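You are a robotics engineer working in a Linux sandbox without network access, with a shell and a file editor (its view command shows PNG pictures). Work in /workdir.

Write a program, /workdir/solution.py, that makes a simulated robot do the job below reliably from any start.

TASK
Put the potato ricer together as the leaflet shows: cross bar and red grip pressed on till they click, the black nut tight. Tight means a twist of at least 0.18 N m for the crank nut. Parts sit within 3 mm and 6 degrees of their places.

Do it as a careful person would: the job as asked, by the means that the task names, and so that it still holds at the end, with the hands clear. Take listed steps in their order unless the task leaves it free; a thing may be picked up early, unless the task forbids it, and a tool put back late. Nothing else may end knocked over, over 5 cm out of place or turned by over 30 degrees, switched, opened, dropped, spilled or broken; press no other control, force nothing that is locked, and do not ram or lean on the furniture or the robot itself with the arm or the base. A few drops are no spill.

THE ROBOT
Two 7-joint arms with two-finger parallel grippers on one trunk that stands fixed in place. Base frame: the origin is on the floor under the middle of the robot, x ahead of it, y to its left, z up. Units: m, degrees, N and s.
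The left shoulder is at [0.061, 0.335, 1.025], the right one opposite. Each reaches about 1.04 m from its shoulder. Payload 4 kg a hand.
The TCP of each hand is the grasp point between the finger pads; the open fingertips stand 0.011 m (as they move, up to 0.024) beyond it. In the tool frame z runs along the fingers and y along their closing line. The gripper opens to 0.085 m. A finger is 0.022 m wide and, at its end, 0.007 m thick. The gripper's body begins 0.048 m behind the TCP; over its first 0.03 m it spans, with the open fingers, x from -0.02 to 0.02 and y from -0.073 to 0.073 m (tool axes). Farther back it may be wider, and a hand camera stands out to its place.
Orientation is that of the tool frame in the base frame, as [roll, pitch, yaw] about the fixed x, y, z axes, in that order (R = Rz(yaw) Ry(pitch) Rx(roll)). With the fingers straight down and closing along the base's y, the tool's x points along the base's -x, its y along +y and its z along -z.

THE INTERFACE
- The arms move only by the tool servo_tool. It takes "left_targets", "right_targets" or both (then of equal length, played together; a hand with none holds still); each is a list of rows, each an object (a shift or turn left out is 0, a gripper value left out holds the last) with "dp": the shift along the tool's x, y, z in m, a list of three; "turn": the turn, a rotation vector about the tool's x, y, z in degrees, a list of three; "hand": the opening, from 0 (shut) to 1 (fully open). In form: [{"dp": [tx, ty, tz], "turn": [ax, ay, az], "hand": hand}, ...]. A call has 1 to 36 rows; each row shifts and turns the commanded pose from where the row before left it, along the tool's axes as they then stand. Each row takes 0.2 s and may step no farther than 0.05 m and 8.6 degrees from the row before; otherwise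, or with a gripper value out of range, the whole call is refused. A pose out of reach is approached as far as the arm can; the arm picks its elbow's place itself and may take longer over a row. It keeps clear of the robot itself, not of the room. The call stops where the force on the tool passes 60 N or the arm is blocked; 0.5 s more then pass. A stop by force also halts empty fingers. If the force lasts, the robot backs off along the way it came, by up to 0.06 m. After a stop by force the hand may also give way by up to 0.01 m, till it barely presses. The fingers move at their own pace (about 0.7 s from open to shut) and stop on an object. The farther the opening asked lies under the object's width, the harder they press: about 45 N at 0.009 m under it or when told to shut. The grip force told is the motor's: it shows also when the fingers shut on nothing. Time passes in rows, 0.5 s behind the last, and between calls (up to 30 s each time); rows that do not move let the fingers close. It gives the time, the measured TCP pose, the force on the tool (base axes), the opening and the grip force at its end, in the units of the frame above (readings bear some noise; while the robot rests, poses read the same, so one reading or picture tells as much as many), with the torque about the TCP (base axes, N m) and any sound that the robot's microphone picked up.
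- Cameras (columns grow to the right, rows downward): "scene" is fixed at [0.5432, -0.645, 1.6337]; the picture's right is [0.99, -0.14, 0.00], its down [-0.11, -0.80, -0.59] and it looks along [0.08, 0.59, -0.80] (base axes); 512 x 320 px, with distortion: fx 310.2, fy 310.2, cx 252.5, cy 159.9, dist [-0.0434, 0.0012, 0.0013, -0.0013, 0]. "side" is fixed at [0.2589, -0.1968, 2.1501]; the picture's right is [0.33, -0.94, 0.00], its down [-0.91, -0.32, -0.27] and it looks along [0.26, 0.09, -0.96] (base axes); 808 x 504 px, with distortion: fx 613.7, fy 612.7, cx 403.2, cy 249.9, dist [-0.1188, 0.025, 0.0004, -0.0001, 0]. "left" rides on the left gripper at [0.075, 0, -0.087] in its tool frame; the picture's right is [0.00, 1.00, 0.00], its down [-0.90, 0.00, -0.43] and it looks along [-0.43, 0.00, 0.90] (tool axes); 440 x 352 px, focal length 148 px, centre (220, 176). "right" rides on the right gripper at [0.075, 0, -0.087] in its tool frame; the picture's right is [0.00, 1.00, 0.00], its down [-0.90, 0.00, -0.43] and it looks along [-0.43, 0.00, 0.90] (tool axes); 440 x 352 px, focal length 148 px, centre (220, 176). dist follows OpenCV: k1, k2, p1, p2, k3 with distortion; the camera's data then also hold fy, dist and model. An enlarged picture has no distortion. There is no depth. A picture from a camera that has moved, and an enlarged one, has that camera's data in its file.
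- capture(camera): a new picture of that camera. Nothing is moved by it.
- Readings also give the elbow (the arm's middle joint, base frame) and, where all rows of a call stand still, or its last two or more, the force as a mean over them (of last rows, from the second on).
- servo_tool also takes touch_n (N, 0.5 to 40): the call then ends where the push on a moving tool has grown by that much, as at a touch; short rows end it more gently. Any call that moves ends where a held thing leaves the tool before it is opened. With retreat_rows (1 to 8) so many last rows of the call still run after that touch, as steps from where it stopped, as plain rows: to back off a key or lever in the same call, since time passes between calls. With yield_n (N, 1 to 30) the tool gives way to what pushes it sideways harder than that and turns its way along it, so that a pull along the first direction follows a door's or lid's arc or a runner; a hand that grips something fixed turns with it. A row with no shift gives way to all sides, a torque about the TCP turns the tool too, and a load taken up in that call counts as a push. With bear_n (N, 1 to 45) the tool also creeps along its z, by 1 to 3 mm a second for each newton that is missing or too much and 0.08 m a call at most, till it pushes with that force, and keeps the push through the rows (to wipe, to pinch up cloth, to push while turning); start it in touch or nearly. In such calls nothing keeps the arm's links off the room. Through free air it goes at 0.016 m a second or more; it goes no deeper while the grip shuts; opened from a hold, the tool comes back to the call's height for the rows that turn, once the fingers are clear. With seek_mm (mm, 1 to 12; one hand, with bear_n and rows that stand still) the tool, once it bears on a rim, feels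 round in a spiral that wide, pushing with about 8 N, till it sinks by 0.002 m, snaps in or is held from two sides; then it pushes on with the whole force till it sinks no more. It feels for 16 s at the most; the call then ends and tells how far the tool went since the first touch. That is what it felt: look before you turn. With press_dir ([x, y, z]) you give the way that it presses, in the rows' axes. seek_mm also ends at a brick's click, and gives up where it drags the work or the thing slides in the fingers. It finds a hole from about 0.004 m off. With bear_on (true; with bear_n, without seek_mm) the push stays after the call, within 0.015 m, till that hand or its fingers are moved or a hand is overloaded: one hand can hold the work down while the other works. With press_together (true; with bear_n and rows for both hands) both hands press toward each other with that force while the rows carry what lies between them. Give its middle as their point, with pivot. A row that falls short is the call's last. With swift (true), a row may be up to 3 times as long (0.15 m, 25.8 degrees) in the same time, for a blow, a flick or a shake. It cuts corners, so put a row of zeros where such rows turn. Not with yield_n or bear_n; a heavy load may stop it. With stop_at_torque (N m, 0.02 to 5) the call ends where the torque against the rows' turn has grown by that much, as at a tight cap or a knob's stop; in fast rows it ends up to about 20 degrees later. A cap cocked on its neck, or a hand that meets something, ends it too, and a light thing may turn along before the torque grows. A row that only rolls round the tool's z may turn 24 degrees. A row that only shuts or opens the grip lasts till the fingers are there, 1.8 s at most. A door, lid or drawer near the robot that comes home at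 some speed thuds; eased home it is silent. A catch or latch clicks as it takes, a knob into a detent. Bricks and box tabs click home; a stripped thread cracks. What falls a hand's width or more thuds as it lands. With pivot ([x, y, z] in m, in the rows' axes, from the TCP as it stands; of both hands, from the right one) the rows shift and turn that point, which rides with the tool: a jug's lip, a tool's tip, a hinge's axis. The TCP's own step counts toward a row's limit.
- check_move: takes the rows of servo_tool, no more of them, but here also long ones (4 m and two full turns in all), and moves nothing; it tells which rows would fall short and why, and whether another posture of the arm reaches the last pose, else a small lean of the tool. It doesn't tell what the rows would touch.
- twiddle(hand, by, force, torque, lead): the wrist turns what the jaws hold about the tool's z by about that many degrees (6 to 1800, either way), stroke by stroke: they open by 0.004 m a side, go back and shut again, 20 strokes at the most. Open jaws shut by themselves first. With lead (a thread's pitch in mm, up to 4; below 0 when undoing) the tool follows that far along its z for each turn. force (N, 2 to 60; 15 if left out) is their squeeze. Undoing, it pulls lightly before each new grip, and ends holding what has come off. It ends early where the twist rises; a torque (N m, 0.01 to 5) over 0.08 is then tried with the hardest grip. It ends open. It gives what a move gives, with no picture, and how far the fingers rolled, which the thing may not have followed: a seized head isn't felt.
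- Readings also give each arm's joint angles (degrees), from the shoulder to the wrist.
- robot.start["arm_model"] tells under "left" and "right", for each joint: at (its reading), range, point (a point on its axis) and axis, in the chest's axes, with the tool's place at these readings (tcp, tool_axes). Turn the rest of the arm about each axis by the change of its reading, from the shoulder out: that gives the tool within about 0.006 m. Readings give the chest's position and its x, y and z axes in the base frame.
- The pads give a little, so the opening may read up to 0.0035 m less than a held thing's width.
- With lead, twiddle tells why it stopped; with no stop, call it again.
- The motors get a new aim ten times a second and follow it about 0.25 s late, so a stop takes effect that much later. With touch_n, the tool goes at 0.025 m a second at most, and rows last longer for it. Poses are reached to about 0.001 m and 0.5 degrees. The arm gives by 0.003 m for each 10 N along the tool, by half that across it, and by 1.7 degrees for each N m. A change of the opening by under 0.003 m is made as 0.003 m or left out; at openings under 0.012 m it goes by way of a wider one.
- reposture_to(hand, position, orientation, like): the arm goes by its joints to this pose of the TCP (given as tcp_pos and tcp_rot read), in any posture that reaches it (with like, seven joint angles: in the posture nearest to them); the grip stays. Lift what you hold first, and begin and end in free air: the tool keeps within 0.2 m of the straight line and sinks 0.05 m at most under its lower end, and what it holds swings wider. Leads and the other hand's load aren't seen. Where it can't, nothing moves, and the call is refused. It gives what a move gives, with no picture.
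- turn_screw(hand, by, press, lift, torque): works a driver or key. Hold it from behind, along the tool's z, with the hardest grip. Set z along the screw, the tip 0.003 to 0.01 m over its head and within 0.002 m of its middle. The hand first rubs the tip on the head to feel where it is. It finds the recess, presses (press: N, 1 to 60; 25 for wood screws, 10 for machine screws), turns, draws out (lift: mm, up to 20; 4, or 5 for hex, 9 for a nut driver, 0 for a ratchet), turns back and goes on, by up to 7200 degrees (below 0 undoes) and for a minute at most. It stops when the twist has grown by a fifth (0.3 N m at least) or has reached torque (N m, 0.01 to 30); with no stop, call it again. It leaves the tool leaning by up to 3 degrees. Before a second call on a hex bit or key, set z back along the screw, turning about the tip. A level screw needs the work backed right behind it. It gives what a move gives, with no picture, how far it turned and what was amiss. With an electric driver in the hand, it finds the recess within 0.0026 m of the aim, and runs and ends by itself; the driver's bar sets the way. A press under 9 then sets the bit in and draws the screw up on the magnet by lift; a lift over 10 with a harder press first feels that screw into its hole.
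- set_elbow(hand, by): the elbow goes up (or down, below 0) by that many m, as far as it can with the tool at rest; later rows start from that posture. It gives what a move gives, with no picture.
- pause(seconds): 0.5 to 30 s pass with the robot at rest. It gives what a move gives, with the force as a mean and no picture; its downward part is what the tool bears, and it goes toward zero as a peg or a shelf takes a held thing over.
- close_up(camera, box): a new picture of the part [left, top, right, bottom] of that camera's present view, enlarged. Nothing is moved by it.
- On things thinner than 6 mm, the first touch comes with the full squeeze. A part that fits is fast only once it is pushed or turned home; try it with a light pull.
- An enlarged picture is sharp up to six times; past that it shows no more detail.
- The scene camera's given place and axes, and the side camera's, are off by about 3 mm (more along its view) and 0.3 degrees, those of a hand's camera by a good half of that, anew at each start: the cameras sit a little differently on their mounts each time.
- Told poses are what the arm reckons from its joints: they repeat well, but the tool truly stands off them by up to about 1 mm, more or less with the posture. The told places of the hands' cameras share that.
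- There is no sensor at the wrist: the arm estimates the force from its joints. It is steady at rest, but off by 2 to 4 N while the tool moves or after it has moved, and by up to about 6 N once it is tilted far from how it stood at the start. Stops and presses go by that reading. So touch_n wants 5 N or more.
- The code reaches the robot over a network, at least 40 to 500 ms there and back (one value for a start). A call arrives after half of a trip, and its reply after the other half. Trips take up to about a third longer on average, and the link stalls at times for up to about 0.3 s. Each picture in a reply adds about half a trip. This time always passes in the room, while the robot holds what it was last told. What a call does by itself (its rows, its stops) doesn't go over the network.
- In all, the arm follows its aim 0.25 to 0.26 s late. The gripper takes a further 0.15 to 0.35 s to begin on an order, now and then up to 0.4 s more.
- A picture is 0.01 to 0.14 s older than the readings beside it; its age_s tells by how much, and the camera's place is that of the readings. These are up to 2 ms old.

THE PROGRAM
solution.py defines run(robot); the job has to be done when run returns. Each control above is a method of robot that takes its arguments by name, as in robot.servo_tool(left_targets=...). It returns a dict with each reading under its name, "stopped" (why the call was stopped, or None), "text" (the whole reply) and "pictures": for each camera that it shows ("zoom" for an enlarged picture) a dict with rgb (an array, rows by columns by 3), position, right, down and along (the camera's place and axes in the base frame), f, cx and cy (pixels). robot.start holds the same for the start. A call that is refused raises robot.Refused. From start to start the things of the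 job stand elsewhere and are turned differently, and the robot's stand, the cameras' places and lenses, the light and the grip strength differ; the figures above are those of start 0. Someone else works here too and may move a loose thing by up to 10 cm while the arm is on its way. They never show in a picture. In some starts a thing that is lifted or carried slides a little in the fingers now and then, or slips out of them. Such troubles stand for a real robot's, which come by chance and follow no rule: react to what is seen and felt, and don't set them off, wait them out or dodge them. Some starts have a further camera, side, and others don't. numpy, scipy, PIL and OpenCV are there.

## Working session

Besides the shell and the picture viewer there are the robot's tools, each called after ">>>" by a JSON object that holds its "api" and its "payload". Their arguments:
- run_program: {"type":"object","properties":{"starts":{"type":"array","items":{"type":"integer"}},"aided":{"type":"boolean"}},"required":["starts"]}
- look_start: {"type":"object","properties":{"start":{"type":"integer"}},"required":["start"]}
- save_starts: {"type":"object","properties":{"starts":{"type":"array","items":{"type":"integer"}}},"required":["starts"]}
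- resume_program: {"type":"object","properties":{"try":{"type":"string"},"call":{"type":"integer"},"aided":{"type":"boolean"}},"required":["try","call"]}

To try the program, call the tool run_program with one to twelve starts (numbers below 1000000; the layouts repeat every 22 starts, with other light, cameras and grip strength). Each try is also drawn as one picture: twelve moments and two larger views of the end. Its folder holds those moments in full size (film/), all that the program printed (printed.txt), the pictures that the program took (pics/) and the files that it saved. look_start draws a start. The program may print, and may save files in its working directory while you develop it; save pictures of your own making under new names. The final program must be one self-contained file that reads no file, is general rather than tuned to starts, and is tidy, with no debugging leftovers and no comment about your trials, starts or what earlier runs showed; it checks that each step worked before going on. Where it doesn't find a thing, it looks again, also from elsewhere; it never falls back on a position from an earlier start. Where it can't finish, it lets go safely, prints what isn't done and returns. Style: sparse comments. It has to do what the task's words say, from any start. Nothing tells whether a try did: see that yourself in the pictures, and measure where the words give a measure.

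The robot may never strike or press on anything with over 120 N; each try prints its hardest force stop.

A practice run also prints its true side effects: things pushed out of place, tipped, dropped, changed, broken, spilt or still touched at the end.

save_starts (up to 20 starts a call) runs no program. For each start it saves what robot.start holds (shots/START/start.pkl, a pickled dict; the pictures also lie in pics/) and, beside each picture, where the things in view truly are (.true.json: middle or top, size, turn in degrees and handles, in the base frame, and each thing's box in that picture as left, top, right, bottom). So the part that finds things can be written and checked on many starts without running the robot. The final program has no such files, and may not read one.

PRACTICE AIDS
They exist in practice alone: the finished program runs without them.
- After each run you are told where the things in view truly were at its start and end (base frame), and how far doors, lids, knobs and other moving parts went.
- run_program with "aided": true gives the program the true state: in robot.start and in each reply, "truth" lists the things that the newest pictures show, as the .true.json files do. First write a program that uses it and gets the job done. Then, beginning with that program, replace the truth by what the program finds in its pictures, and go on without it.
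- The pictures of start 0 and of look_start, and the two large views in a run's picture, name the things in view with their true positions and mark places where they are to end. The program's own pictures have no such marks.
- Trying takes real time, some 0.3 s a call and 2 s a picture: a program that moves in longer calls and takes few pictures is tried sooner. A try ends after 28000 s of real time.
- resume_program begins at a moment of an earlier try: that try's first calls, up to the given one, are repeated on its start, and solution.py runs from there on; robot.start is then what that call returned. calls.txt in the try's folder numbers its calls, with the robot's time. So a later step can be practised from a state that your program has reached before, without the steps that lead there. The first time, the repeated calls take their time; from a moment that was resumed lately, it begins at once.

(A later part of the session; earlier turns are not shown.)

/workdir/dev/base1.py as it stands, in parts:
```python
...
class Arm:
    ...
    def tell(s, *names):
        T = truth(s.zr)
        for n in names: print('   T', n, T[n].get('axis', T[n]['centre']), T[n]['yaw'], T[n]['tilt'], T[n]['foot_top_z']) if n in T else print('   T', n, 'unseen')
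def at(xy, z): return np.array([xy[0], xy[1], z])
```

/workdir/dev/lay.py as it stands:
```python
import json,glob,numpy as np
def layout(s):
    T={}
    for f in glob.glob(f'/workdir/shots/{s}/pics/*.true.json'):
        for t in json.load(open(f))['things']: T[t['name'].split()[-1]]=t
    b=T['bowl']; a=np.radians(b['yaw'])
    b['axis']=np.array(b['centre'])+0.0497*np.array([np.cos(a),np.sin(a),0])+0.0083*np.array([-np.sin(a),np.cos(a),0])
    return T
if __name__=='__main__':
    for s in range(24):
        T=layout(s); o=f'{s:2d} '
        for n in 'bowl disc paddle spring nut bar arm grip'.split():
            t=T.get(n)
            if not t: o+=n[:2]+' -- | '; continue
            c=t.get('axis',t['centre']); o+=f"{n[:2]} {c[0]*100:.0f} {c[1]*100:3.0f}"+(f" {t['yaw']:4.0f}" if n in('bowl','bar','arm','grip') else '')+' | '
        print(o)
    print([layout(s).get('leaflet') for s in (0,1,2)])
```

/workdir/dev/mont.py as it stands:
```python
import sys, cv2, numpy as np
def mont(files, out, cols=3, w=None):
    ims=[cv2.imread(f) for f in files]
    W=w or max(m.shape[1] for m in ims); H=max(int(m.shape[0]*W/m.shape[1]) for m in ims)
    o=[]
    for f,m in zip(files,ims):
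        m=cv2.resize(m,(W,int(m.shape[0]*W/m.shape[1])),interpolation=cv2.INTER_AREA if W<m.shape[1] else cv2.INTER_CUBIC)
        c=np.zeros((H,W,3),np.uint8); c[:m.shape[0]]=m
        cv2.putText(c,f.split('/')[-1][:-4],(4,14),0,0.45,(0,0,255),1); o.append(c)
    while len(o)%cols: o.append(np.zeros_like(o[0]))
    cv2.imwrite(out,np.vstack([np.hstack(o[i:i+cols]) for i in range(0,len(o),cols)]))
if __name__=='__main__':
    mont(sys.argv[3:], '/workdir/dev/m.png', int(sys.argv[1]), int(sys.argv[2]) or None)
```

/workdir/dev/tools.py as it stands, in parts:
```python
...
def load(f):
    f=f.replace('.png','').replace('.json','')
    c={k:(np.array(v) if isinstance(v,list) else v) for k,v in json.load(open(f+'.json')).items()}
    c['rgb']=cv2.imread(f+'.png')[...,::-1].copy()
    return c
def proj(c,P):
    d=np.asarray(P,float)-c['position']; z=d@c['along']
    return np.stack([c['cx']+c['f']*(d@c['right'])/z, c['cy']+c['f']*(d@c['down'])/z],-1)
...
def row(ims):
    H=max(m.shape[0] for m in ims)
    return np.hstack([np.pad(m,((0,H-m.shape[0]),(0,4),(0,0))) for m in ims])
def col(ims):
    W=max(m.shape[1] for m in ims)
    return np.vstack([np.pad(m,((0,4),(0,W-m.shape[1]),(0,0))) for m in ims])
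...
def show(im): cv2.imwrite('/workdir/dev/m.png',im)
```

>>> {"api": "run_program", "payload": {"starts": [0,1,2,3,4,5,6,7,8,9,10], "aided": true}}

```text
start 0: the program ran to its end; ended at 16 s after 12 calls; force stops 0; side effects: none; picture: runs/019_start0/film.png
truly, at the start (base frame, m): ricer bowl middle [0.708, -0.015, 0.792], turned -110.0 degrees; sieve disc middle [0.586, -0.351, 0.751], turned -89.0 degrees; pressing paddle middle [0.76, -0.286, 0.794], turned -72.0 degrees; coil spring middle [0.763, -0.391, 0.76], turned 9.0 degrees; crank arm middle [0.67, 0.269, 0.754], turned 75.0 degrees; cross bar middle [0.66, 0.058, 0.752], turned -92.0 degrees; crank nut middle [0.527, -0.137, 0.749], turned 153.0 degrees; crank grip middle [0.884, 0.233, 0.753], turned 33.0 degrees
truly, at the end (base frame, m): ricer bowl middle [0.708, -0.015, 0.792], turned -110.0 degrees; sieve disc middle [0.586, -0.351, 0.751], turned -89.0 degrees; pressing paddle middle [0.76, -0.286, 0.794], turned -72.0 degrees; coil spring middle [0.763, -0.391, 0.76], turned 9.0 degrees; crank arm middle [0.67, 0.269, 0.754], turned 75.0 degrees; cross bar middle [0.66, 0.058, 0.752], turned -92.0 degrees; crank nut middle [0.527, -0.137, 0.749], turned 153.0 degrees; crank grip middle [0.884, 0.233, 0.753], turned 33.0 degrees

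start 1: the program ran to its end; ended at 16 s after 12 calls; force stops 0; side effects: none; picture: runs/019_start1/film.png
truly, at the start (base frame, m): ricer bowl middle [0.647, 0.119, 0.792], turned -95.0 degrees; sieve disc middle [0.606, -0.132, 0.751], turned -82.0 degrees; pressing paddle middle [0.715, -0.304, 0.794], turned -151.0 degrees; coil spring middle [0.519, -0.306, 0.76], turned -29.0 degrees; crank arm middle [0.685, 0.495, 0.754], turned 4.0 degrees; cross bar middle [0.554, 0.299, 0.752], turned -84.0 degrees; crank nut middle [0.754, -0.18, 0.749], turned 11.0 degrees; crank grip middle [0.87, 0.322, 0.753], turned -24.0 degrees
truly, at the end (base frame, m): ricer bowl middle [0.647, 0.119, 0.792], turned -95.0 degrees; sieve disc middle [0.606, -0.132, 0.751], turned -82.0 degrees; pressing paddle middle [0.715, -0.304, 0.794], turned -151.0 degrees; coil spring middle [0.519, -0.306, 0.76], turned -29.0 degrees; crank arm middle [0.685, 0.495, 0.754], turned 4.0 degrees; cross bar middle [0.554, 0.299, 0.752], turned -84.0 degrees; crank nut middle [0.754, -0.18, 0.749], turned 11.0 degrees; crank grip middle [0.87, 0.322, 0.753], turned -24.0 degrees

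start 2: the program ran to its end; ended at 14 s after 12 calls; force stops 0; side effects: none; picture: runs/019_start2/film.png
truly, at the start (base frame, m): ricer bowl middle [0.644, -0.028, 0.792], turned -95.0 degrees; sieve disc middle [0.572, -0.27, 0.751], turned -80.0 degrees; pressing paddle middle [0.761, -0.343, 0.794], turned 1.0 degrees; coil spring middle [0.521, -0.392, 0.76], turned -176.0 degrees; crank arm middle [0.752, 0.244, 0.754], turned 89.0 degrees; cross bar middle [0.815, 0.063, 0.752], turned 104.0 degrees; crank nut middle [0.681, -0.525, 0.749], turned 154.0 degrees; crank grip middle [0.648, 0.179, 0.753], turned -172.0 degrees
truly, at the end (base frame, m): ricer bowl middle [0.644, -0.028, 0.792], turned -95.0 degrees; sieve disc middle [0.572, -0.27, 0.751], turned -80.0 degrees; pressing paddle middle [0.761, -0.343, 0.794], turned 1.0 degrees; coil spring middle [0.521, -0.392, 0.76], turned -176.0 degrees; crank arm middle [0.752, 0.244, 0.754], turned 89.0 degrees; cross bar middle [0.815, 0.063, 0.752], turned 104.0 degrees; crank nut middle [0.681, -0.525, 0.749], turned 154.0 degrees; crank grip middle [0.648, 0.179, 0.753], turned -172.0 degrees

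start 3: the program ran to its end; ended at 17 s after 12 calls; force stops 0; side effects: none; picture: runs/019_start3/film.png
truly, at the start (base frame, m): ricer bowl middle [0.676, -0.048, 0.792], turned 86.0 degrees; sieve disc middle [0.541, -0.304, 0.751], turned -117.0 degrees; pressing paddle middle [0.739, -0.304, 0.794], turned -6.0 degrees; coil spring middle [0.536, -0.424, 0.76], turned -21.0 degrees; crank arm middle [0.727, 0.246, 0.754], turned 108.0 degrees; cross bar middle [0.631, 0.277, 0.752], turned 79.0 degrees; crank nut middle [0.673, -0.443, 0.749], turned -1.0 degrees; crank grip middle [0.831, 0.119, 0.753], turned -7.0 degrees
truly, at the end (base frame, m): ricer bowl middle [0.676, -0.048, 0.792], turned 86.0 degrees; sieve disc middle [0.541, -0.304, 0.751], turned -117.0 degrees; pressing paddle middle [0.739, -0.304, 0.794], turned -6.0 degrees; coil spring middle [0.536, -0.424, 0.76], turned -21.0 degrees; crank arm middle [0.727, 0.246, 0.754], turned 108.0 degrees; cross bar middle [0.631, 0.277, 0.752], turned 79.0 degrees; crank nut middle [0.673, -0.443, 0.749], turned -1.0 degrees; crank grip middle [0.831, 0.119, 0.753], turned -7.0 degrees

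start 4: the program ran to its end; ended at 15 s after 12 calls; force stops 0; side effects: none; picture: runs/019_start4/film.png
truly, at the start (base frame, m): ricer bowl middle [0.661, 0.05, 0.792], turned -90.0 degrees; sieve disc middle [0.609, -0.247, 0.751], turned -95.0 degrees; pressing paddle middle [0.778, -0.377, 0.794], turned -75.0 degrees; coil spring middle [0.626, -0.343, 0.76], turned 74.0 degrees; crank arm middle [0.748, 0.346, 0.754], turned -145.0 degrees; cross bar middle [0.52, 0.219, 0.752], turned 82.0 degrees; crank nut middle [0.717, -0.162, 0.749], turned 158.0 degrees; crank grip middle [0.83, -0.005, 0.753], turned -102.0 degrees
truly, at the end (base frame, m): ricer bowl middle [0.661, 0.05, 0.792], turned -90.0 degrees; sieve disc middle [0.609, -0.247, 0.751], turned -95.0 degrees; pressing paddle middle [0.778, -0.377, 0.794], turned -75.0 degrees; coil spring middle [0.626, -0.343, 0.76], turned 74.0 degrees; crank arm middle [0.748, 0.346, 0.754], turned -145.0 degrees; cross bar middle [0.52, 0.219, 0.752], turned 82.0 degrees; crank nut middle [0.717, -0.162, 0.749], turned 158.0 degrees; crank grip middle [0.83, -0.005, 0.753], turned -102.0 degrees

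start 5: the program ran to its end; ended at 15 s after 12 calls; force stops 0; side effects: none; picture: runs/019_start5/film.png
truly, at the start (base frame, m): ricer bowl middle [0.656, -0.003, 0.792], turned -87.0 degrees; sieve disc middle [0.561, -0.284, 0.751], turned -91.0 degrees; pressing paddle middle [0.723, -0.273, 0.794], turned 85.0 degrees; coil spring middle [0.671, -0.411, 0.76], turned -143.0 degrees; crank arm middle [0.74, 0.333, 0.754], turned -139.0 degrees; cross bar middle [0.62, 0.207, 0.752], turned -14.0 degrees; crank nut middle [0.81, -0.111, 0.749], turned 107.0 degrees; crank grip middle [0.572, 0.315, 0.753], turned -87.0 degrees
truly, at the end (base frame, m): ricer bowl middle [0.656, -0.003, 0.792], turned -87.0 degrees; sieve disc middle [0.561, -0.284, 0.751], turned -91.0 degrees; pressing paddle middle [0.723, -0.273, 0.794], turned 85.0 degrees; coil spring middle [0.671, -0.411, 0.76], turned -143.0 degrees; crank arm middle [0.74, 0.333, 0.754], turned -139.0 degrees; cross bar middle [0.62, 0.207, 0.752], turned -14.0 degrees; crank nut middle [0.81, -0.111, 0.749], turned 107.0 degrees; crank grip middle [0.572, 0.315, 0.753], turned -87.0 degrees

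start 6: the program ran to its end; ended at 16 s after 12 calls; force stops 0; side effects: none; picture: runs/019_start6/film.png
truly, at the start (base frame, m): ricer bowl middle [0.647, 0.047, 0.792], turned -85.0 degrees; sieve disc middle [0.554, -0.347, 0.751], turned -82.0 degrees; pressing paddle middle [0.641, -0.187, 0.794], turned -95.0 degrees; coil spring middle [0.794, -0.28, 0.76], turned -151.0 degrees; crank arm middle [0.7, 0.326, 0.754], turned 172.0 degrees; cross bar middle [0.58, 0.143, 0.752], turned -97.0 degrees; crank nut middle [0.501, -0.158, 0.749], turned -42.0 degrees; crank grip middle [0.821, 0.075, 0.753], turned -98.0 degrees
truly, at the end (base frame, m): ricer bowl middle [0.647, 0.047, 0.792], turned -85.0 degrees; sieve disc middle [0.554, -0.347, 0.751], turned -82.0 degrees; pressing paddle middle [0.641, -0.187, 0.794], turned -95.0 degrees; coil spring middle [0.794, -0.28, 0.76], turned -151.0 degrees; crank arm middle [0.7, 0.326, 0.754], turned 172.0 degrees; cross bar middle [0.58, 0.143, 0.752], turned -97.0 degrees; crank nut middle [0.501, -0.158, 0.749], turned -42.0 degrees; crank grip middle [0.821, 0.075, 0.753], turned -98.0 degrees

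start 7: the program ran to its end; ended at 16 s after 12 calls; force stops 0; side effects: none; picture: runs/019_start7/film.png
truly, at the start (base frame, m): ricer bowl middle [0.618, 0.072, 0.792], turned -91.0 degrees; sieve disc middle [0.619, -0.456, 0.751], turned 154.0 degrees; pressing paddle middle [0.752, -0.241, 0.794], turned 75.0 degrees; coil spring middle [0.632, -0.183, 0.76], turned 121.0 degrees; crank arm middle [0.746, 0.302, 0.754], turned 69.0 degrees; cross bar middle [0.598, 0.271, 0.752], turned -98.0 degrees; crank nut middle [0.78, -0.055, 0.749], turned 131.0 degrees; crank grip middle [0.535, 0.296, 0.753], turned 128.0 degrees
truly, at the end (base frame, m): ricer bowl middle [0.618, 0.072, 0.792], turned -91.0 degrees; sieve disc middle [0.619, -0.456, 0.751], turned 154.0 degrees; pressing paddle middle [0.752, -0.241, 0.794], turned 75.0 degrees; coil spring middle [0.632, -0.183, 0.76], turned 121.0 degrees; crank arm middle [0.746, 0.302, 0.754], turned 69.0 degrees; cross bar middle [0.598, 0.271, 0.752], turned -98.0 degrees; crank nut middle [0.78, -0.055, 0.749], turned 131.0 degrees; crank grip middle [0.535, 0.296, 0.753], turned 128.0 degrees

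start 8: the program ran to its end; ended at 15 s after 12 calls; force stops 0; side effects: none; picture: runs/019_start8/film.png
truly, at the start (base frame, m): ricer bowl middle [0.679, -0.089, 0.792], turned -9.0 degrees; sieve disc middle [0.754, -0.498, 0.751], turned 102.0 degrees; pressing paddle middle [0.753, -0.287, 0.794], turned 8.0 degrees; coil spring middle [0.644, -0.291, 0.76], turned 54.0 degrees; crank arm middle [0.748, 0.295, 0.754], turned 99.0 degrees; cross bar middle [0.616, 0.177, 0.752], turned -14.0 degrees; crank nut middle [0.672, -0.392, 0.749], turned -176.0 degrees; crank grip middle [0.839, 0.122, 0.753], turned 130.0 degrees
truly, at the end (base frame, m): ricer bowl middle [0.679, -0.089, 0.792], turned -9.0 degrees; sieve disc middle [0.754, -0.498, 0.751], turned 102.0 degrees; pressing paddle middle [0.753, -0.287, 0.794], turned 8.0 degrees; coil spring middle [0.644, -0.291, 0.76], turned 54.0 degrees; crank arm middle [0.748, 0.295, 0.754], turned 99.0 degrees; cross bar middle [0.616, 0.177, 0.752], turned -14.0 degrees; crank nut middle [0.672, -0.392, 0.749], turned -176.0 degrees; crank grip middle [0.839, 0.122, 0.753], turned 130.0 degrees

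start 9: the program ran to its end; ended at 17 s after 12 calls; force stops 0; side effects: none; picture: runs/019_start9/film.png
truly, at the start (base frame, m): ricer bowl middle [0.65, 0.117, 0.792], turned -88.0 degrees; sieve disc middle [0.604, -0.127, 0.751], turned -86.0 degrees; pressing paddle middle [0.76, -0.16, 0.794], turned -56.0 degrees; coil spring middle [0.517, -0.009, 0.76], turned 29.0 degrees; crank arm middle [0.667, 0.353, 0.754], turned -15.0 degrees; cross bar middle [0.511, 0.199, 0.752], turned 89.0 degrees; crank nut middle [0.676, -0.297, 0.749], turned -72.0 degrees; crank grip middle [0.822, 0.243, 0.753], turned -12.0 degrees
truly, at the end (base frame, m): ricer bowl middle [0.65, 0.117, 0.792], turned -88.0 degrees; sieve disc middle [0.604, -0.127, 0.751], turned -86.0 degrees; pressing paddle middle [0.76, -0.16, 0.794], turned -56.0 degrees; coil spring middle [0.517, -0.009, 0.76], turned 29.0 degrees; crank arm middle [0.667, 0.353, 0.754], turned -15.0 degrees; cross bar middle [0.511, 0.199, 0.752], turned 89.0 degrees; crank nut middle [0.676, -0.297, 0.749], turned -72.0 degrees; crank grip middle [0.822, 0.243, 0.753], turned -12.0 degrees

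start 10: the program ran to its end; ended at 16 s after 12 calls; force stops 0; side effects: none; picture: runs/019_start10/film.png
truly, at the start (base frame, m): ricer bowl middle [0.661, 0.1, 0.792], turned -90.0 degrees; sieve disc middle [0.562, -0.162, 0.751], turned 66.0 degrees; pressing paddle middle [0.751, -0.143, 0.794], turned 104.0 degrees; coil spring middle [0.597, -0.268, 0.76], turned -28.0 degrees; crank arm middle [0.577, 0.284, 0.754], turned 172.0 degrees; cross bar middle [0.527, 0.138, 0.752], turned 88.0 degrees; crank nut middle [0.741, -0.353, 0.749], turned -136.0 degrees; crank grip middle [0.856, 0.214, 0.753], turned 115.0 degrees
truly, at the end (base frame, m): ricer bowl middle [0.661, 0.1, 0.792], turned -90.0 degrees; sieve disc middle [0.562, -0.162, 0.751], turned 66.0 degrees; pressing paddle middle [0.751, -0.143, 0.794], turned 104.0 degrees; coil spring middle [0.597, -0.268, 0.76], turned -28.0 degrees; crank arm middle [0.577, 0.284, 0.754], turned 172.0 degrees; cross bar middle [0.527, 0.138, 0.752], turned 88.0 degrees; crank nut middle [0.741, -0.353, 0.749], turned -136.0 degrees; crank grip middle [0.856, 0.214, 0.753], turned 115.0 degrees
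```

```bash
cd /workdir
python dev/mont.py 5 352 $(ls runs/005_start7/pics/*_zoom.png | head -20)
```

```text
(no output)
```

View /workdir/dev/m.png

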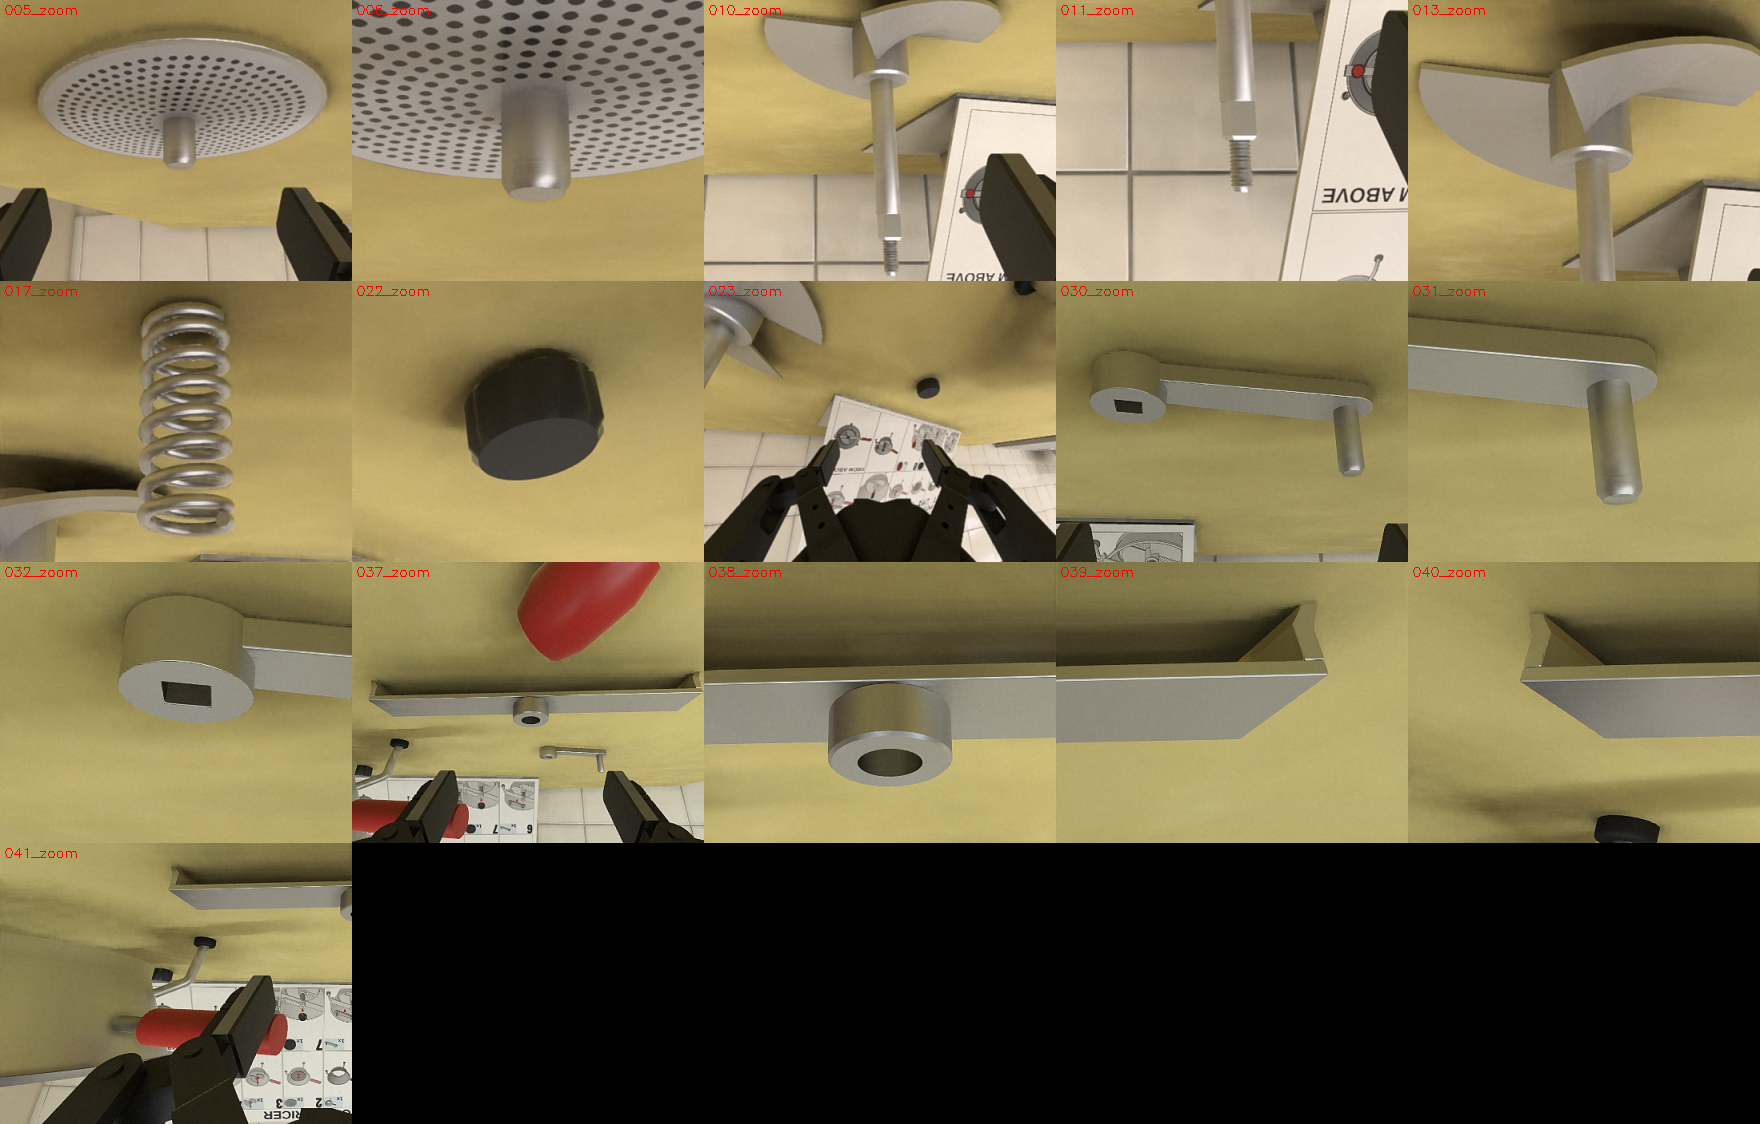

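```bash
cd /workdir; mkdir -p dev/src; cat > dev/src/10_geom.py <<'E'
"""Puts the potato ricer together with two arms, guided by the hand cameras and by touch."""
import itertools

import cv2
import numpy as np
from scipy.spatial import ConvexHull, cKDTree
from scipy.spatial.transform import Rotation

TABLE = 0.74
UP = np.array([0.0, 0.0, 1.0])


# ---------------------------------------------------------------- geometry

def unit(angle):
    return np.array([np.cos(np.radians(angle)), np.sin(np.radians(angle)), 0.0])


def wrap(angle, period=360):
    return (angle + period / 2) % period - period / 2


def bearing(v):
    return np.degrees(np.arctan2(v[1], v[0]))


def norm(v):
    return np.linalg.norm(v, axis=-1)


def at(p, z):
    return np.array([p[0], p[1], z])


def spin(axis, angle):
    return Rotation.from_rotvec(np.asarray(axis, float) * angle, degrees=True).as_matrix()


def pose(p=(0, 0, 0), R=np.eye(3)):
    T = np.eye(4)
    T[:3, :3], T[:3, 3] = R, p
    return T


def upright(p, yaw=0.0):
    return pose(p, spin(UP, yaw))


def inverse(T):
    return pose(-T[:3, :3].T @ T[:3, 3], T[:3, :3].T)


def apply(T, P):
    return np.asarray(P, float) @ T[:3, :3].T + T[:3, 3]


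def shifted(T, d):
    return pose(T[:3, 3] + d, T[:3, :3])


def turned(T, centre, axis, angle):
    R = spin(axis, angle)
    return pose(centre + R @ (T[:3, 3] - centre), R @ T[:3, :3])


def yaw_of(T):
    return bearing(T[:3, 0])


def lean_of(T):
    return np.degrees(np.arccos(np.clip(T[2, 2], -1, 1)))


def tool_axes(heading, tilt=0.0, roll=0.0):
    """Fingers down with the camera toward heading; a positive tilt swings the fingers that way."""
    return Rotation.from_euler('ZYX', [heading, -tilt, 180 + roll], degrees=True).as_matrix()


def tool_angles(R, near):
    heading, pitch, roll = Rotation.from_matrix(R).as_euler('ZYX', degrees=True)
    return np.array([near + wrap(heading - near), -pitch, wrap(roll - 180)])

E
cat > dev/src/20_models.py <<'E'

# ---------------------------------------------------------------- shapes, given in mm

def ring(radius, z, x=0.0, y=0.0, count=None):
    a = np.linspace(0, 2 * np.pi, count or (72 if radius > 30 else 32), endpoint=False)
    return np.c_[x + radius * np.cos(a), y + radius * np.sin(a), np.full(len(a), float(z))]


def lathe(*profile, x=0.0, y=0.0):
    count = 72 if max(r for r, _ in profile) > 30 else 32
    return np.vstack([ring(r, z, x, y, count) for r, z in profile])


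def block(xs, ys, zs):
    return np.array(list(itertools.product(xs, ys, zs)), float)


def rod(a, b, radius):
    a, b = np.array(a, float), np.array(b, float)
    across = np.linalg.svd((b - a)[None])[2][1:]
    section = ring(radius, 0, count=16)[:, :2] @ across
    return np.vstack([a + section, b + section])


def loop(points):
    return np.vstack([points, points[:1]])


def spaced(a, b, counts):
    """Points spread along the segments a-b, and the segment that each lies on."""
    index = np.repeat(np.arange(len(a)), counts)
    share = (np.arange(len(index)) - np.repeat(np.cumsum(counts) - counts, counts) + 0.5) / counts[index]
    return a[index] + (b - a)[index] * share[:, None], index


class Solid:
    def __init__(self, points):
        points = np.asarray(points, float) / 1000
        hull = ConvexHull(points)
        self.corners = points[hull.vertices]
        self.planes = np.unique(hull.equations.round(6), axis=0)
        self.triangles = points[hull.simplices]
        normals, edges = hull.equations[:, :3], []
        for i, k in itertools.product(range(len(normals)), range(3)):
            j = hull.neighbors[i, k]
            if i < j and normals[i] @ normals[j] < 0.9999:
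                edges.append([*np.delete(self.triangles[i], k, axis=0), normals[i], normals[j]])
        self.edges = np.array(edges)

    def hides(self, points, eye):
        depth = points @ self.planes[:, :3].T + self.planes[:, 3] + 2e-4
        rate = (eye - points) @ self.planes[:, :3].T
        reach = -depth / np.where(np.abs(rate) < 1e-12, 1e-12, rate)
        enter = np.where(rate < 0, reach, 0).max(1, initial=0)
        return enter < np.where(rate >= 0, reach, 1).min(1, initial=1)

    def skin(self, step):
        found = [self.corners]
        for a, b, c in self.triangles:
            n = int(max(norm(b - a), norm(c - a), norm(c - b)) / step) + 1
            u, v = np.array([(i, j) for i in range(n + 1) for j in range(n + 1 - i)]).T / n
            found.append(a + u[:, None] * (b - a) + v[:, None] * (c - a))
        return np.vstack(found)


class Model:
    """Convex solids whose edges show, plain ones whose edges don't, and further lines."""

    def __init__(self, solids=(), plain=(), lines=()):
        drawn = [Solid(s) for s in solids]
        self.solids = drawn + [Solid(s) for s in plain]
        edges = [s.edges for s in drawn]
        for line in lines:
            line = np.asarray(line, float) / 1000
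            edges.append(np.stack([line[:-1], line[1:], 0 * line[1:], 0 * line[1:]], 1))
        self.edges = np.concatenate(edges) if edges else np.zeros((0, 4, 3))
        self.corners = np.vstack([s.corners for s in self.solids] + [self.edges[:, 0], self.edges[:, 1]])
        self.middle = (self.corners.min(0) + self.corners.max(0)) / 2
        self.radius = norm(self.corners - self.middle).max()
        self._skin = None

    @property
    def skin(self):
        if self._skin is None:
            step = 0.003 if self.radius < 0.11 else 0.005 if self.radius < 0.2 else 0.012
            points = np.vstack([s.skin(step) for s in self.solids])
            self._skin = points[np.unique(np.round(points / step), axis=0, return_index=True)[1]]
        return self._skin

    def hides(self, T, points, eye):
        back = inverse(T)
        points, eye = apply(back, points), apply(back, eye)
        hidden = np.zeros(len(points), bool)
        for solid in self.solids:
            hidden |= solid.hides(points, eye)
        return hidden

    def outline(self, T, eye, spacing):
        """Points and tangents, in the model's frame, of the edges that face the eye."""
        eye = apply(inverse(T), eye)
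        a, b, n1, n2 = self.edges.transpose(1, 0, 2)
        sight = eye - (a + b) / 2
        f1, f2 = (n1 * sight).sum(1) > 0, (n2 * sight).sum(1) > 0
        keep = (f1 != f2) | (f1 & ((n1 * n2).sum(1) < 0.8)) | (norm(n1) == 0)
        a, b, sight = a[keep], b[keep], sight[keep]
        ends = np.cumsum(norm(np.cross(b - a, sight)) / norm(sight) ** 2 / spacing).astype(int)
        points, index = spaced(a, b, np.diff(ends, prepend=0))
        seen = ~self.hides(np.eye(4), points, eye)
        return points[seen], ((b - a) / norm(b - a)[:, None])[index][seen]


def blades():
    pieces, lines = [], []
    for start in (0, 180):
        def rim(radius, share, lift=0.0):
            return at(radius * unit(start + 120 * share), 3.5 + 16 * share + lift)
        shares = np.linspace(0, 1, 13)
        for k in (0, 4, 8):
            pieces.append([rim(r, s, dz) for r in (11, 53) for s in shares[k:k + 5] for dz in (-2.5, -1)])
        lines.append([rim(12, 0)] + [rim(53, s) for s in shares] + [rim(12, 1)])
    return pieces, lines


def legs():
    pieces = []
    for angle in (30, 150, 270):
        d = unit(angle)
        pieces += [lathe((9, 0), (9, 6), x=100 * d[0], y=100 * d[1]), rod(at(100 * d, 5), at(96 * d, 32), 3.5),
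                   rod(at(96 * d, 32), at(68 * d, 50), 3.5)]
    return pieces


SHAFT_TOP = [lathe((5, 27), (5, 86)), block((-4, 4), (-4, 4), (86, 96)), lathe((3, 96), (3, 108.4), (2.4, 109))]
HANDLE = [rod((-104, 0, 90), (-195, 0, 90), 11), rod((-86, 0, 90), (-104, 0, 90), 4)]
RIM = [loop(ring(92.3, 104)), loop(ring(88, 104))]
MODELS = {
    'bowl': Model(HANDLE + legs(), [lathe((54, 27), (63, 28), (92.3, 104))], RIM),
    'disc': Model([lathe((59, 0), (59, 3)), lathe((7, 3), (7, 21), (5, 23))]),
    'paddle': Model([lathe((12, 0), (12, 27))] + SHAFT_TOP, *blades()),
    'spring': Model([lathe((8.5, 1), (8.5, 40))], lines=[loop(ring(6.1, 40))]),
    'bar': Model([block((-98, 98), (-11, 11), (11, 14)), lathe((11, 14), (11, 24))],
                 [block((s * 92, s * 98), (-11, 11), (0, 11)) for s in (-1, 1)], [loop(ring(5.75, 24))]),
    'crank': Model([lathe((11, 0), (11, 12)), np.vstack([block((8,), (-8, 8), (0, 6)), lathe((8, 0), (8, 6), x=72)]),
                    lathe((4, 6), (4, 27), (3, 28), x=72)], lines=[loop(ring(6.15, 12, count=8)[1::2])]),
    'nut': Model([lathe((14.7, 0), (14.7, 14.5), (13, 18))]),
    'grip': Model([lathe((9.5, 0), (12.5, 12), (14, 26), (11, 35), (6, 38.2), (0.5, 39))]),
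}


def finger_reach(gap):
    """How far the fingertips stand beyond the TCP."""
    return np.interp(gap, [0.021, 0.030, 0.042, 0.059, 0.085], [0.024, 0.0236, 0.0224, 0.019, 0.011])


def hand_boxes(gap):
    """The gripper as boxes (low and high corner) in the tool frame; the first two are the pads."""
    g, tip = gap * 500, finger_reach(gap) * 1000
    sided = [(11, g, g + 7, tip - 38, tip), (7.5, g + 6, g + 13, tip - 46, tip - 8),
             (20, 0.8 * g + 3, g + 28, tip - 62, tip - 42), (20, 0, 0.5 * g + 48, tip - 80, tip - 62),
             (20, 0, 0.3 * g + 63, -112, tip - 80)]
    boxes = [((-x, min(s * a, s * b), z0), (x, max(s * a, s * b), z1)) for x, a, b, z0, z1 in sided for s in (1, -1)]
    boxes += [((-32, -32, -100), (32, 32, -54)), ((-44, -44, -380), (44, 44, -92)), ((38, -15, -120), (102, 15, -82)),
              ((-58, -25, -128), (-34, 25, -84)), ((38, -47, -185), (84, 47, -138))]
    return np.array(boxes) / 1000


def finger_model(gap):
    return Model(plain=[block(*(1000 * box.T + [-0.5, 0.5])) for box in hand_boxes(gap)[:11]])

E
cat > dev/src/30_fit.py <<'E'

# ---------------------------------------------------------------- fitting models to pictures

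DIRECTIONS = 12


class View:
    def __init__(self, picture, offset=np.zeros(3), blockers=()):
        self.rgb = np.asarray(picture['rgb'])
        self.eye = np.asarray(picture['position'], float) + offset
        self.axes = np.array([picture['right'], picture['down'], picture['along']], float)
        self.f, self.centre = picture['f'], np.array([picture['cx'], picture['cy']]) - 0.5
        self.size = np.array(self.rgb.shape[1::-1])
        self.blockers = list(blockers)
        self._edges = {}

    def project(self, points):
        local = (points - self.eye) @ self.axes.T
        return self.centre + self.f * local[..., :2] / np.maximum(local[..., 2:], 1e-3)

    def on_plane(self, pixels, z):
        pixels = np.asarray(pixels, float)
        ray = np.concatenate([(pixels - self.centre) / self.f, np.ones(pixels.shape[:-1] + (1,))], -1) @ self.axes
        return self.eye + ray * (z - self.eye[2]) / np.minimum(ray[..., 2:], -1e-3)

    def shows(self, points, others=()):
        pixels = self.project(points)
        seen = ((pixels > 3) & (pixels < self.size - 4)).all(-1)
        for model, T in (*self.blockers, *others):
            seen[seen] = ~model.hides(T, points[seen], self.eye)
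        return seen

    def edges(self, slack):
        """Edge strength for each direction, stacked; slack (pixels) widens the ridges."""
        if slack not in self._edges:
            self._edges[slack] = self._spread(slack) if slack else self._ridges()
        return self._edges[slack]

    def _ridges(self):
        r, g, b = cv2.split(cv2.GaussianBlur(np.log(self.rgb.astype(np.float32) + 30), (0, 0), 0.9))
        channels = cv2.merge([(r + g + b) / 3, (r + g) / 2 - b, 0.7 * (r - g)])
        gx, gy = (cv2.Scharr(channels, cv2.CV_32F, *d) / 32 for d in ((1, 0), (0, 1)))
        xx, xy, yy = (gx * gx).sum(2), (gx * gy).sum(2), (gy * gy).sum(2)
        strength = np.sqrt(xx + yy)
        scale = cv2.GaussianBlur(cv2.dilate(strength, np.ones((5, 5))), (0, 0), 1) + 2.5 * np.median(strength) + 0.004
        along = []
        for k in range(DIRECTIONS):
            c, s = (float(v) for v in unit(180 * k / DIRECTIONS)[:2])
            along.append(np.sqrt(np.maximum(c * c * xx + 2 * c * s * xy + s * s * yy, 0)))
        return np.vstack([np.maximum(along[k] - along[k - DIRECTIONS // 2], 0) / scale for k in range(DIRECTIONS)])

    def _spread(self, slack):
        disk = cv2.getStructuringElement(cv2.MORPH_ELLIPSE, (2 * slack - 1,) * 2)
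        return cv2.GaussianBlur(cv2.dilate(self.edges(0), disk), (0, 0), 0.6 * slack)

    def respond(self, points, tangents, slack):
        pixels = self.project(points)
        run = self.project(points + 1e-4 * tangents) - pixels
        k = np.round(np.arctan2(run[..., 0], -run[..., 1]) / np.pi * DIRECTIONS) % DIRECTIONS
        inside = ((pixels > 1) & (pixels < self.size - 2)).all(-1)
        u, v = pixels[..., 0].astype(np.float32), (pixels[..., 1] + k * self.size[1]).astype(np.float32)
        return cv2.remap(self.edges(slack), u, v, cv2.INTER_LINEAR) * inside


class Fit:
    """Searches the pose in which a model's edges lie best on the edges of one or more views.

    shifts and turns list the freedoms as (direction, range in m) and (axis, range in degrees).
    """

    def __init__(self, views, model, T, shifts, turns=(), others=(), pivot=None, stiffness=0.02):
        self.views, self.model, self.others, self.stiffness = views, model, others, stiffness
        self.start, self.pivot = T, apply(T, model.middle) if pivot is None else pivot
        self.moves = np.array([np.r_[np.multiply(d, r), 0, 0, 0] for d, r in shifts] +
                              [np.r_[0, 0, 0, np.multiply(a, np.radians(r))] for a, r in turns])
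        self.T, self.score, self.seen = T, 0.0, 0.0
        if self._sample(T):
            self._search()

    def _poses(self, values):
        move = values @ self.moves
        R = Rotation.from_rotvec(move[:, 3:]).as_matrix()
        return R @ self.start[:3, :3], self.pivot + move[:, :3] + R @ (self.start[:3, 3] - self.pivot)

    def _sample(self, T):
        self.samples, total = [], 0
        for view in self.views:
            points, tangents = self.model.outline(T, view.eye, 2.5 / view.f)
            seen = np.flatnonzero(view.shows(apply(T, points), self.others))
            total += len(points)
            if len(seen):
                self.samples.append((view, points[seen], tangents[seen]))
        count = sum(len(s[1]) for s in self.samples)
        self.seen = count / max(total, 1)
        return count >= 8

    def _rate(self, values, slack):
        R, p = self._poses(values)
        R, responses = R.transpose(0, 2, 1), []
        thin = 1 + sum(len(s[1]) for s in self.samples) // (120 if slack else 500)
        for view, points, tangents in self.samples:
            responses.append(view.respond(points[::thin] @ R + p[:, None], tangents[::thin] @ R, slack))
        return np.hstack(responses).mean(1) - self.stiffness * (values ** 2).sum(1)

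    def _pixels(self):
        """How far the edges travel over the range of each freedom."""
        R, p = self._poses(0.01 * np.eye(len(self.moves)))
        travel = [norm(v.project(pts @ R.transpose(0, 2, 1) + p[:, None]) - v.project(apply(self.start, pts)))
                  for v, pts, _ in self.samples]
        return np.maximum(100 * np.percentile(np.hstack(travel), 80, axis=1), 1.0)

    def _climb(self, value, step, slack, rounds):
        around = np.array(list(itertools.product((0, -1, 1), repeat=len(value))))
        for _ in range(rounds):
            values = np.clip(value + around * step, -1.2, 1.2)
            rates = self._rate(values, slack)
            value = values[rates.argmax()]
            if rates.argmax() == 0:
                break
        return value, rates.max()

    def _search(self):
        pixels = self._pixels()
        slack = next((s for s in (2, 4, 8) if np.prod(2 * np.ceil(pixels / (1.5 * s)) + 1) < 12000), 16)
        axes = [np.linspace(-1, 1, 2 * int(np.ceil(n / (1.5 * slack))) + 1) for n in pixels]
        grid = np.array(list(itertools.product(*axes)))
        rates = np.concatenate([self._rate(part, slack) for part in np.array_split(grid, 1 + len(grid) // 2000)])
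        tried = []
        for _ in range(min(len(grid), 3 + slack)):
            value = grid[rates.argmax()]
            rates[np.abs((grid - value) * pixels).max(1) < 2 * slack] = -9
            for s in (8, 4, 2):
                if s <= slack:
                    value, _ = self._climb(value, 0.6 * s / pixels, s, 4)
            tried.append(self._climb(value, 0.7 / pixels, 0, 6))
        value = max(tried, key=lambda t: t[1])[0]
        for step in (0.5, 0.2, 0.07):
            self.T = pose(*[x[0] for x in self._poses(value[None])][::-1])
            if not self._sample(self.T):
                return
            value, rate = self._climb(value, step / pixels, 0, 12)
        self.T = pose(*[x[0] for x in self._poses(value[None])][::-1])
        self.score = rate + self.stiffness * (value ** 2).sum()


def level(reach):
    return [((1, 0, 0), reach), ((0, 1, 0), reach)]

E
cat > dev/lib.py <<'E'
import glob,sys,pickle,json,time
for f in sorted(glob.glob('/workdir/dev/src/*.py')): exec(compile(open(f).read(),f,'exec'))
np.set_printoptions(precision=4, suppress=True, linewidth=170)
sys.path.insert(0,'/workdir/dev')
from tools import load,row,col,show
from lay import layout
def draw(v,model,T,im=None,c=(0,255,0),s=1,others=()):
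    if im is None: im=cv2.resize(v.rgb[...,::-1],None,fx=s,fy=s,interpolation=cv2.INTER_CUBIC)
    P,_=model.outline(T,v.eye,4/v.f/s); P=apply(T,P); P=P[v.shows(P,others)]
    for u in (v.project(P)+.5)*s-.5: cv2.circle(im,(int(round(u[0])),int(round(u[1]))),0 if s<2 else 1,c,-1)
    return im
def label(im,t,y=12): cv2.putText(im,t,(3,y),0,0.42,(0,0,255),1); return im
def grid(ims,n): return col([row(ims[i:i+n]) for i in range(0,len(ims),n)])
def tname(t):
    if isinstance(t,list): t={x['name'].split()[-1]:x for x in t}
    t=dict(t)
    if 'arm' in t: t['crank']=t.pop('arm')
    return t
def tpose(n,t):
    c=np.array(t['centre']); y=t['yaw']; z=t['foot_top_z'][0]
    if n=='bowl': return upright(at(c+0.0497*unit(y)+0.0083*unit(y+90),TABLE),y)
    if n=='crank': return upright(at(c-0.0345*unit(y),z),y)
    if n=='grip' and t['tilt']>45:
        R=spin(UP,y)@spin([0,1,0],-t['tilt']); return pose(c-R[:,2]*0.0195,R)
    return upright(at(c,z),y)
E
cat > dev/t1.py <<'E'
from lib import *
T=tname(layout(7)); ims=[]
for k,n in ((5,'disc'),(10,'paddle'),(13,'paddle'),(17,'spring'),(22,'nut'),(30,'crank'),(32,'crank'),(37,'bar'),(38,'bar'),(39,'bar'),(37,'grip'),(41,'bowl')):
    v=View(load(f'/workdir/runs/005_start7/pics/{k:03d}_zoom')); t0=time.time()
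    T0=tpose(n,T[n]); F=Fit([v],MODELS[n],T0,level(.004)+[(UP,.003)],[(UP,3)] if n in('paddle','bar','crank','grip','bowl') else [])
    print(k,n,(F.T[:3,3]-T0[:3,3])*1000,round(yaw_of(F.T)-yaw_of(T0),1),round(F.score,2),round(F.seen,2),round(time.time()-t0,2))
    ims.append(draw(v,MODELS[n],F.T))
show(grid(ims,4))
E
cd dev; python t1.py
```

```text
5 disc [ 1.4504  1.1949 -1.4362] 0.0 0.46 1.0 0.12
10 paddle [ 0.1163  2.3399 -1.4531] 0.1 0.41 0.93 0.19
13 paddle [-0.1701  2.3009 -1.1272] 0.1 0.41 0.68 0.26
17 spring [ 3.6486  1.7856 -1.6144] 0.0 0.3 1.0 0.12
22 nut [ 0.3368  2.0433 -1.3263] 0.0 0.59 1.0 0.09
30 crank [-1.437   3.2758  1.3283] -0.9 0.4 1.0 0.23
32 crank [-0.9774  2.8555  1.0267] -0.5 0.38 0.45 0.31
37 bar [-0.4648  2.8035  1.088 ] 0.3 0.6 0.99 0.14
38 bar [-1.9172  3.0165  2.345 ] 0.3 0.58 0.4 0.27
39 bar [-2.2143  1.4089  2.3603] 0.3 0.7 0.19 0.37
37 grip [-1.5404  3.5639  1.8891] -2.0 0.53 0.71 0.19
41 bowl [-1.4681  1.3288  2.7067] -0.6 0.18 0.69 0.15
```

View /workdir/dev/m.png

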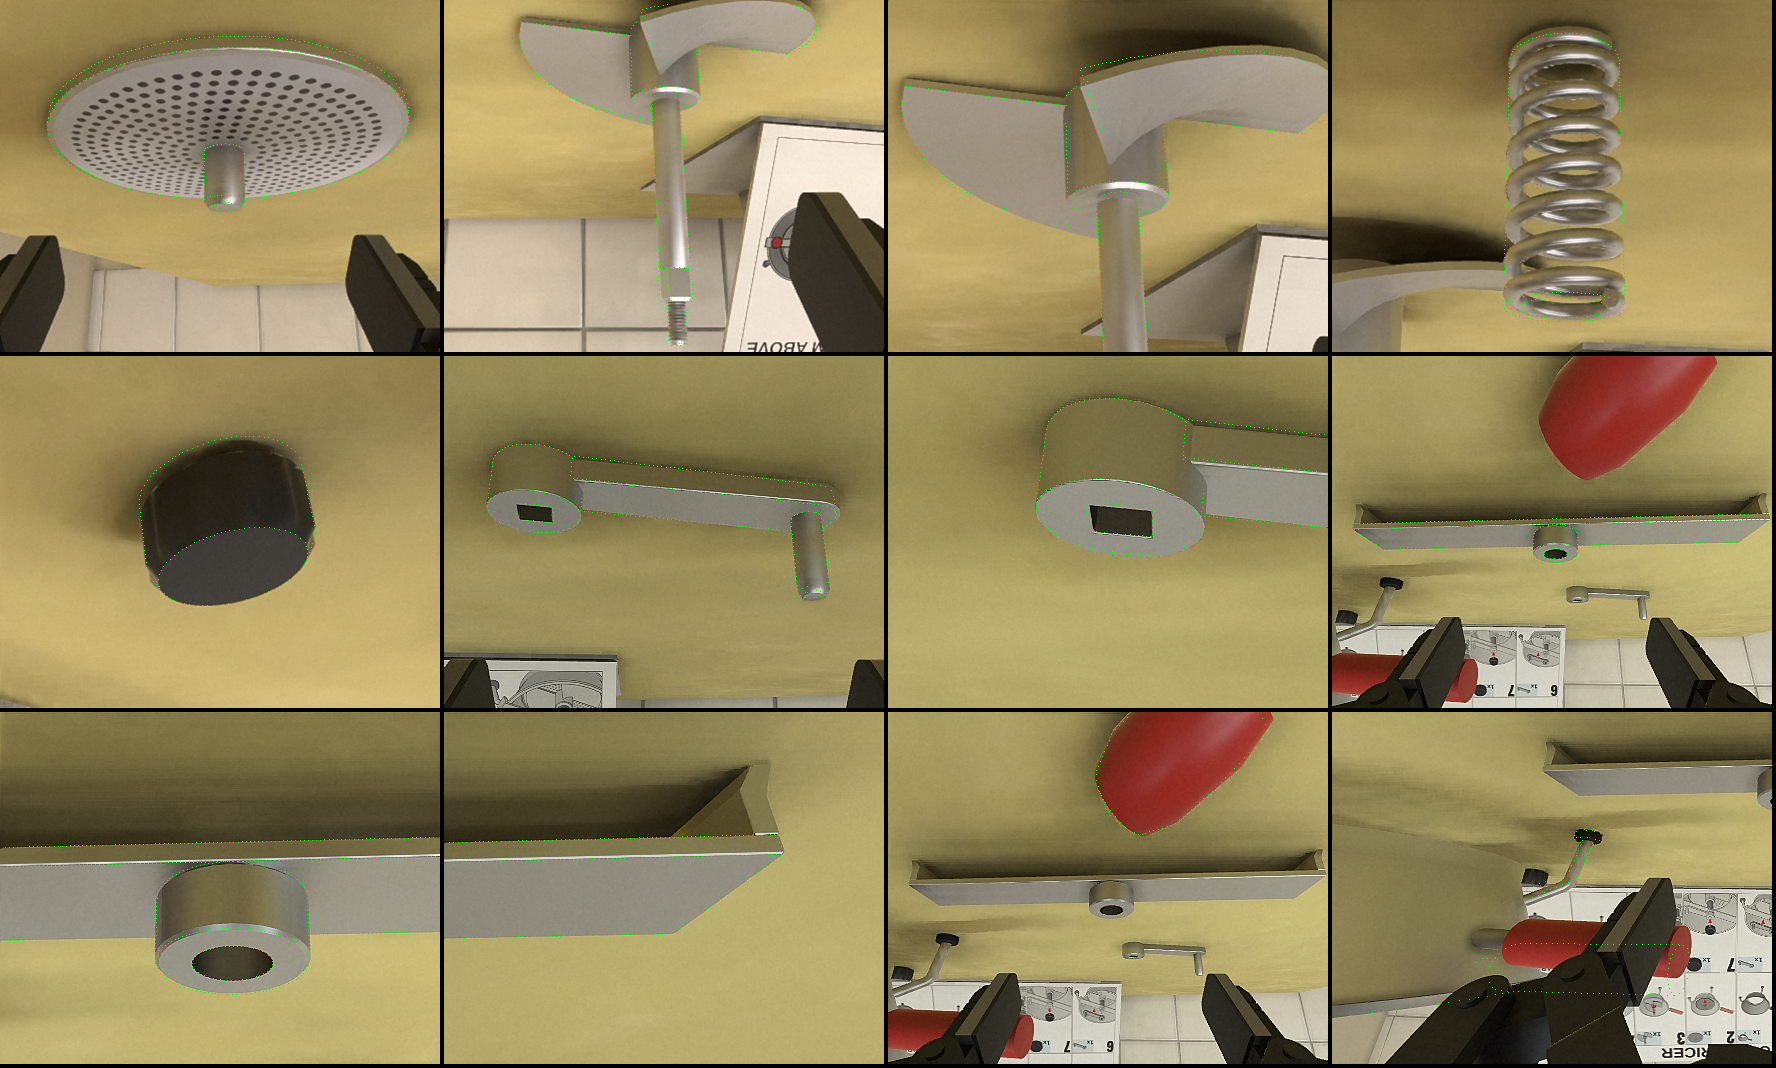

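```bash
cd /workdir/dev; cat > t2.py <<'E'
from lib import *
logs=[(d,e) for d in sorted(glob.glob('/workdir/runs/01[89]_*')) for e in pickle.load(open(d+'/log.pkl','rb')) if e['tag']=='open']
def pads(gap,X=11,tip=11,th=7,L=37.5):
    g=gap*500
    return Model([block((-X,X),(s*g,s*(g+th)),(tip-L,tip)) for s in (-1,1)])
ims=[]; offs=[]
for d,e in logs:
    v=View(e['cam']); T=pose(e['p'],e['R']); M=pads(e['gap'])
    F=Fit([v],M,T,[(a,.006) for a in e['R'].T]); o=e['R'].T@(T[:3,3]-F.T[:3,3])*1000; offs.append(o)
    print(d[-10:],e['arm'],e['gap'],o.round(1),round(F.score,2))
    if len(ims)<2 and '019' in d:
        v.rgb=(255*(v.rgb/255.)**.6).astype(np.uint8); ims.append(draw(v,M,F.T,s=2))
print(np.mean(offs,0),np.std(offs,0))
show(row(ims))
E
python t2.py
```

```text
018_start0 left 0.0852 [-1.9  1.3  2.7] 0.46
018_start0 right 0.0852 [0.1 0.6 2.8] 0.36
18_start16 left 0.0852 [-0.4  2.2  2.2] 0.47
18_start16 right 0.0852 [ 0.7  0.8 -1. ] 0.41
018_start6 left 0.0851 [-0.7 -1.3 -0.6] 0.43
018_start6 right 0.0851 [ 0.  -1.  -0.6] 0.43
018_start7 left 0.0853 [-1.1  0.   3.8] 0.43
018_start7 right 0.0853 [ 0.7 -1.2 -2.2] 0.45
019_start0 left 0.0852 [-3.   0.9  2.6] 0.5
019_start0 right 0.0852 [-0.   0.1  2.7] 0.39
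019_start1 left 0.0851 [ 0.9  2.1 -1.9] 0.48
019_start1 right 0.0851 [ 0.3 -0.4 -0.3] 0.43
19_start10 left 0.0851 [ 0.6 -0.6  3.6] 0.44
19_start10 right 0.0851 [-0.5 -0.6  1.7] 0.38
019_start2 left 0.0853 [ 0.9 -1.5  0.3] 0.41
019_start2 right 0.0853 [-0.1 -1.2 -1.7] 0.48
019_start3 left 0.0851 [-3.   0.6  1.3] 0.44
019_start3 right 0.0851 [-1.2  2.4 -0.7] 0.48
019_start4 left 0.0853 [-2.  -0.6  1.5] 0.49
019_start4 right 0.0853 [-0.2 -0.3  1.9] 0.48
019_start5 left 0.0852 [-2.   1.1  2.3] 0.45
019_start5 right 0.0852 [-3.5  0.7  1.9] 0.45
019_start6 left 0.0851 [-1.3 -2.   0. ] 0.45
019_start6 right 0.0851 [ 0.5 -1.8 -0.2] 0.43
019_start7 left 0.0853 [-1.3 -0.4  3.4] 0.46
019_start7 right 0.0853 [ 1.  -1.5 -1.7] 0.46
019_start8 left 0.0853 [-0.9  0.3  6.1] 0.48
019_start8 right 0.0853 [ 0.6 -0.2 -1.8] 0.47
019_start9 left 0.0851 [-2.2 -0.6 -1.9] 0.46
019_start9 right 0.0851 [-0.3  0.3 -3.7] 0.51
[-0.6455 -0.0546  0.7479] [1.2452 1.1516 2.24  ]
```

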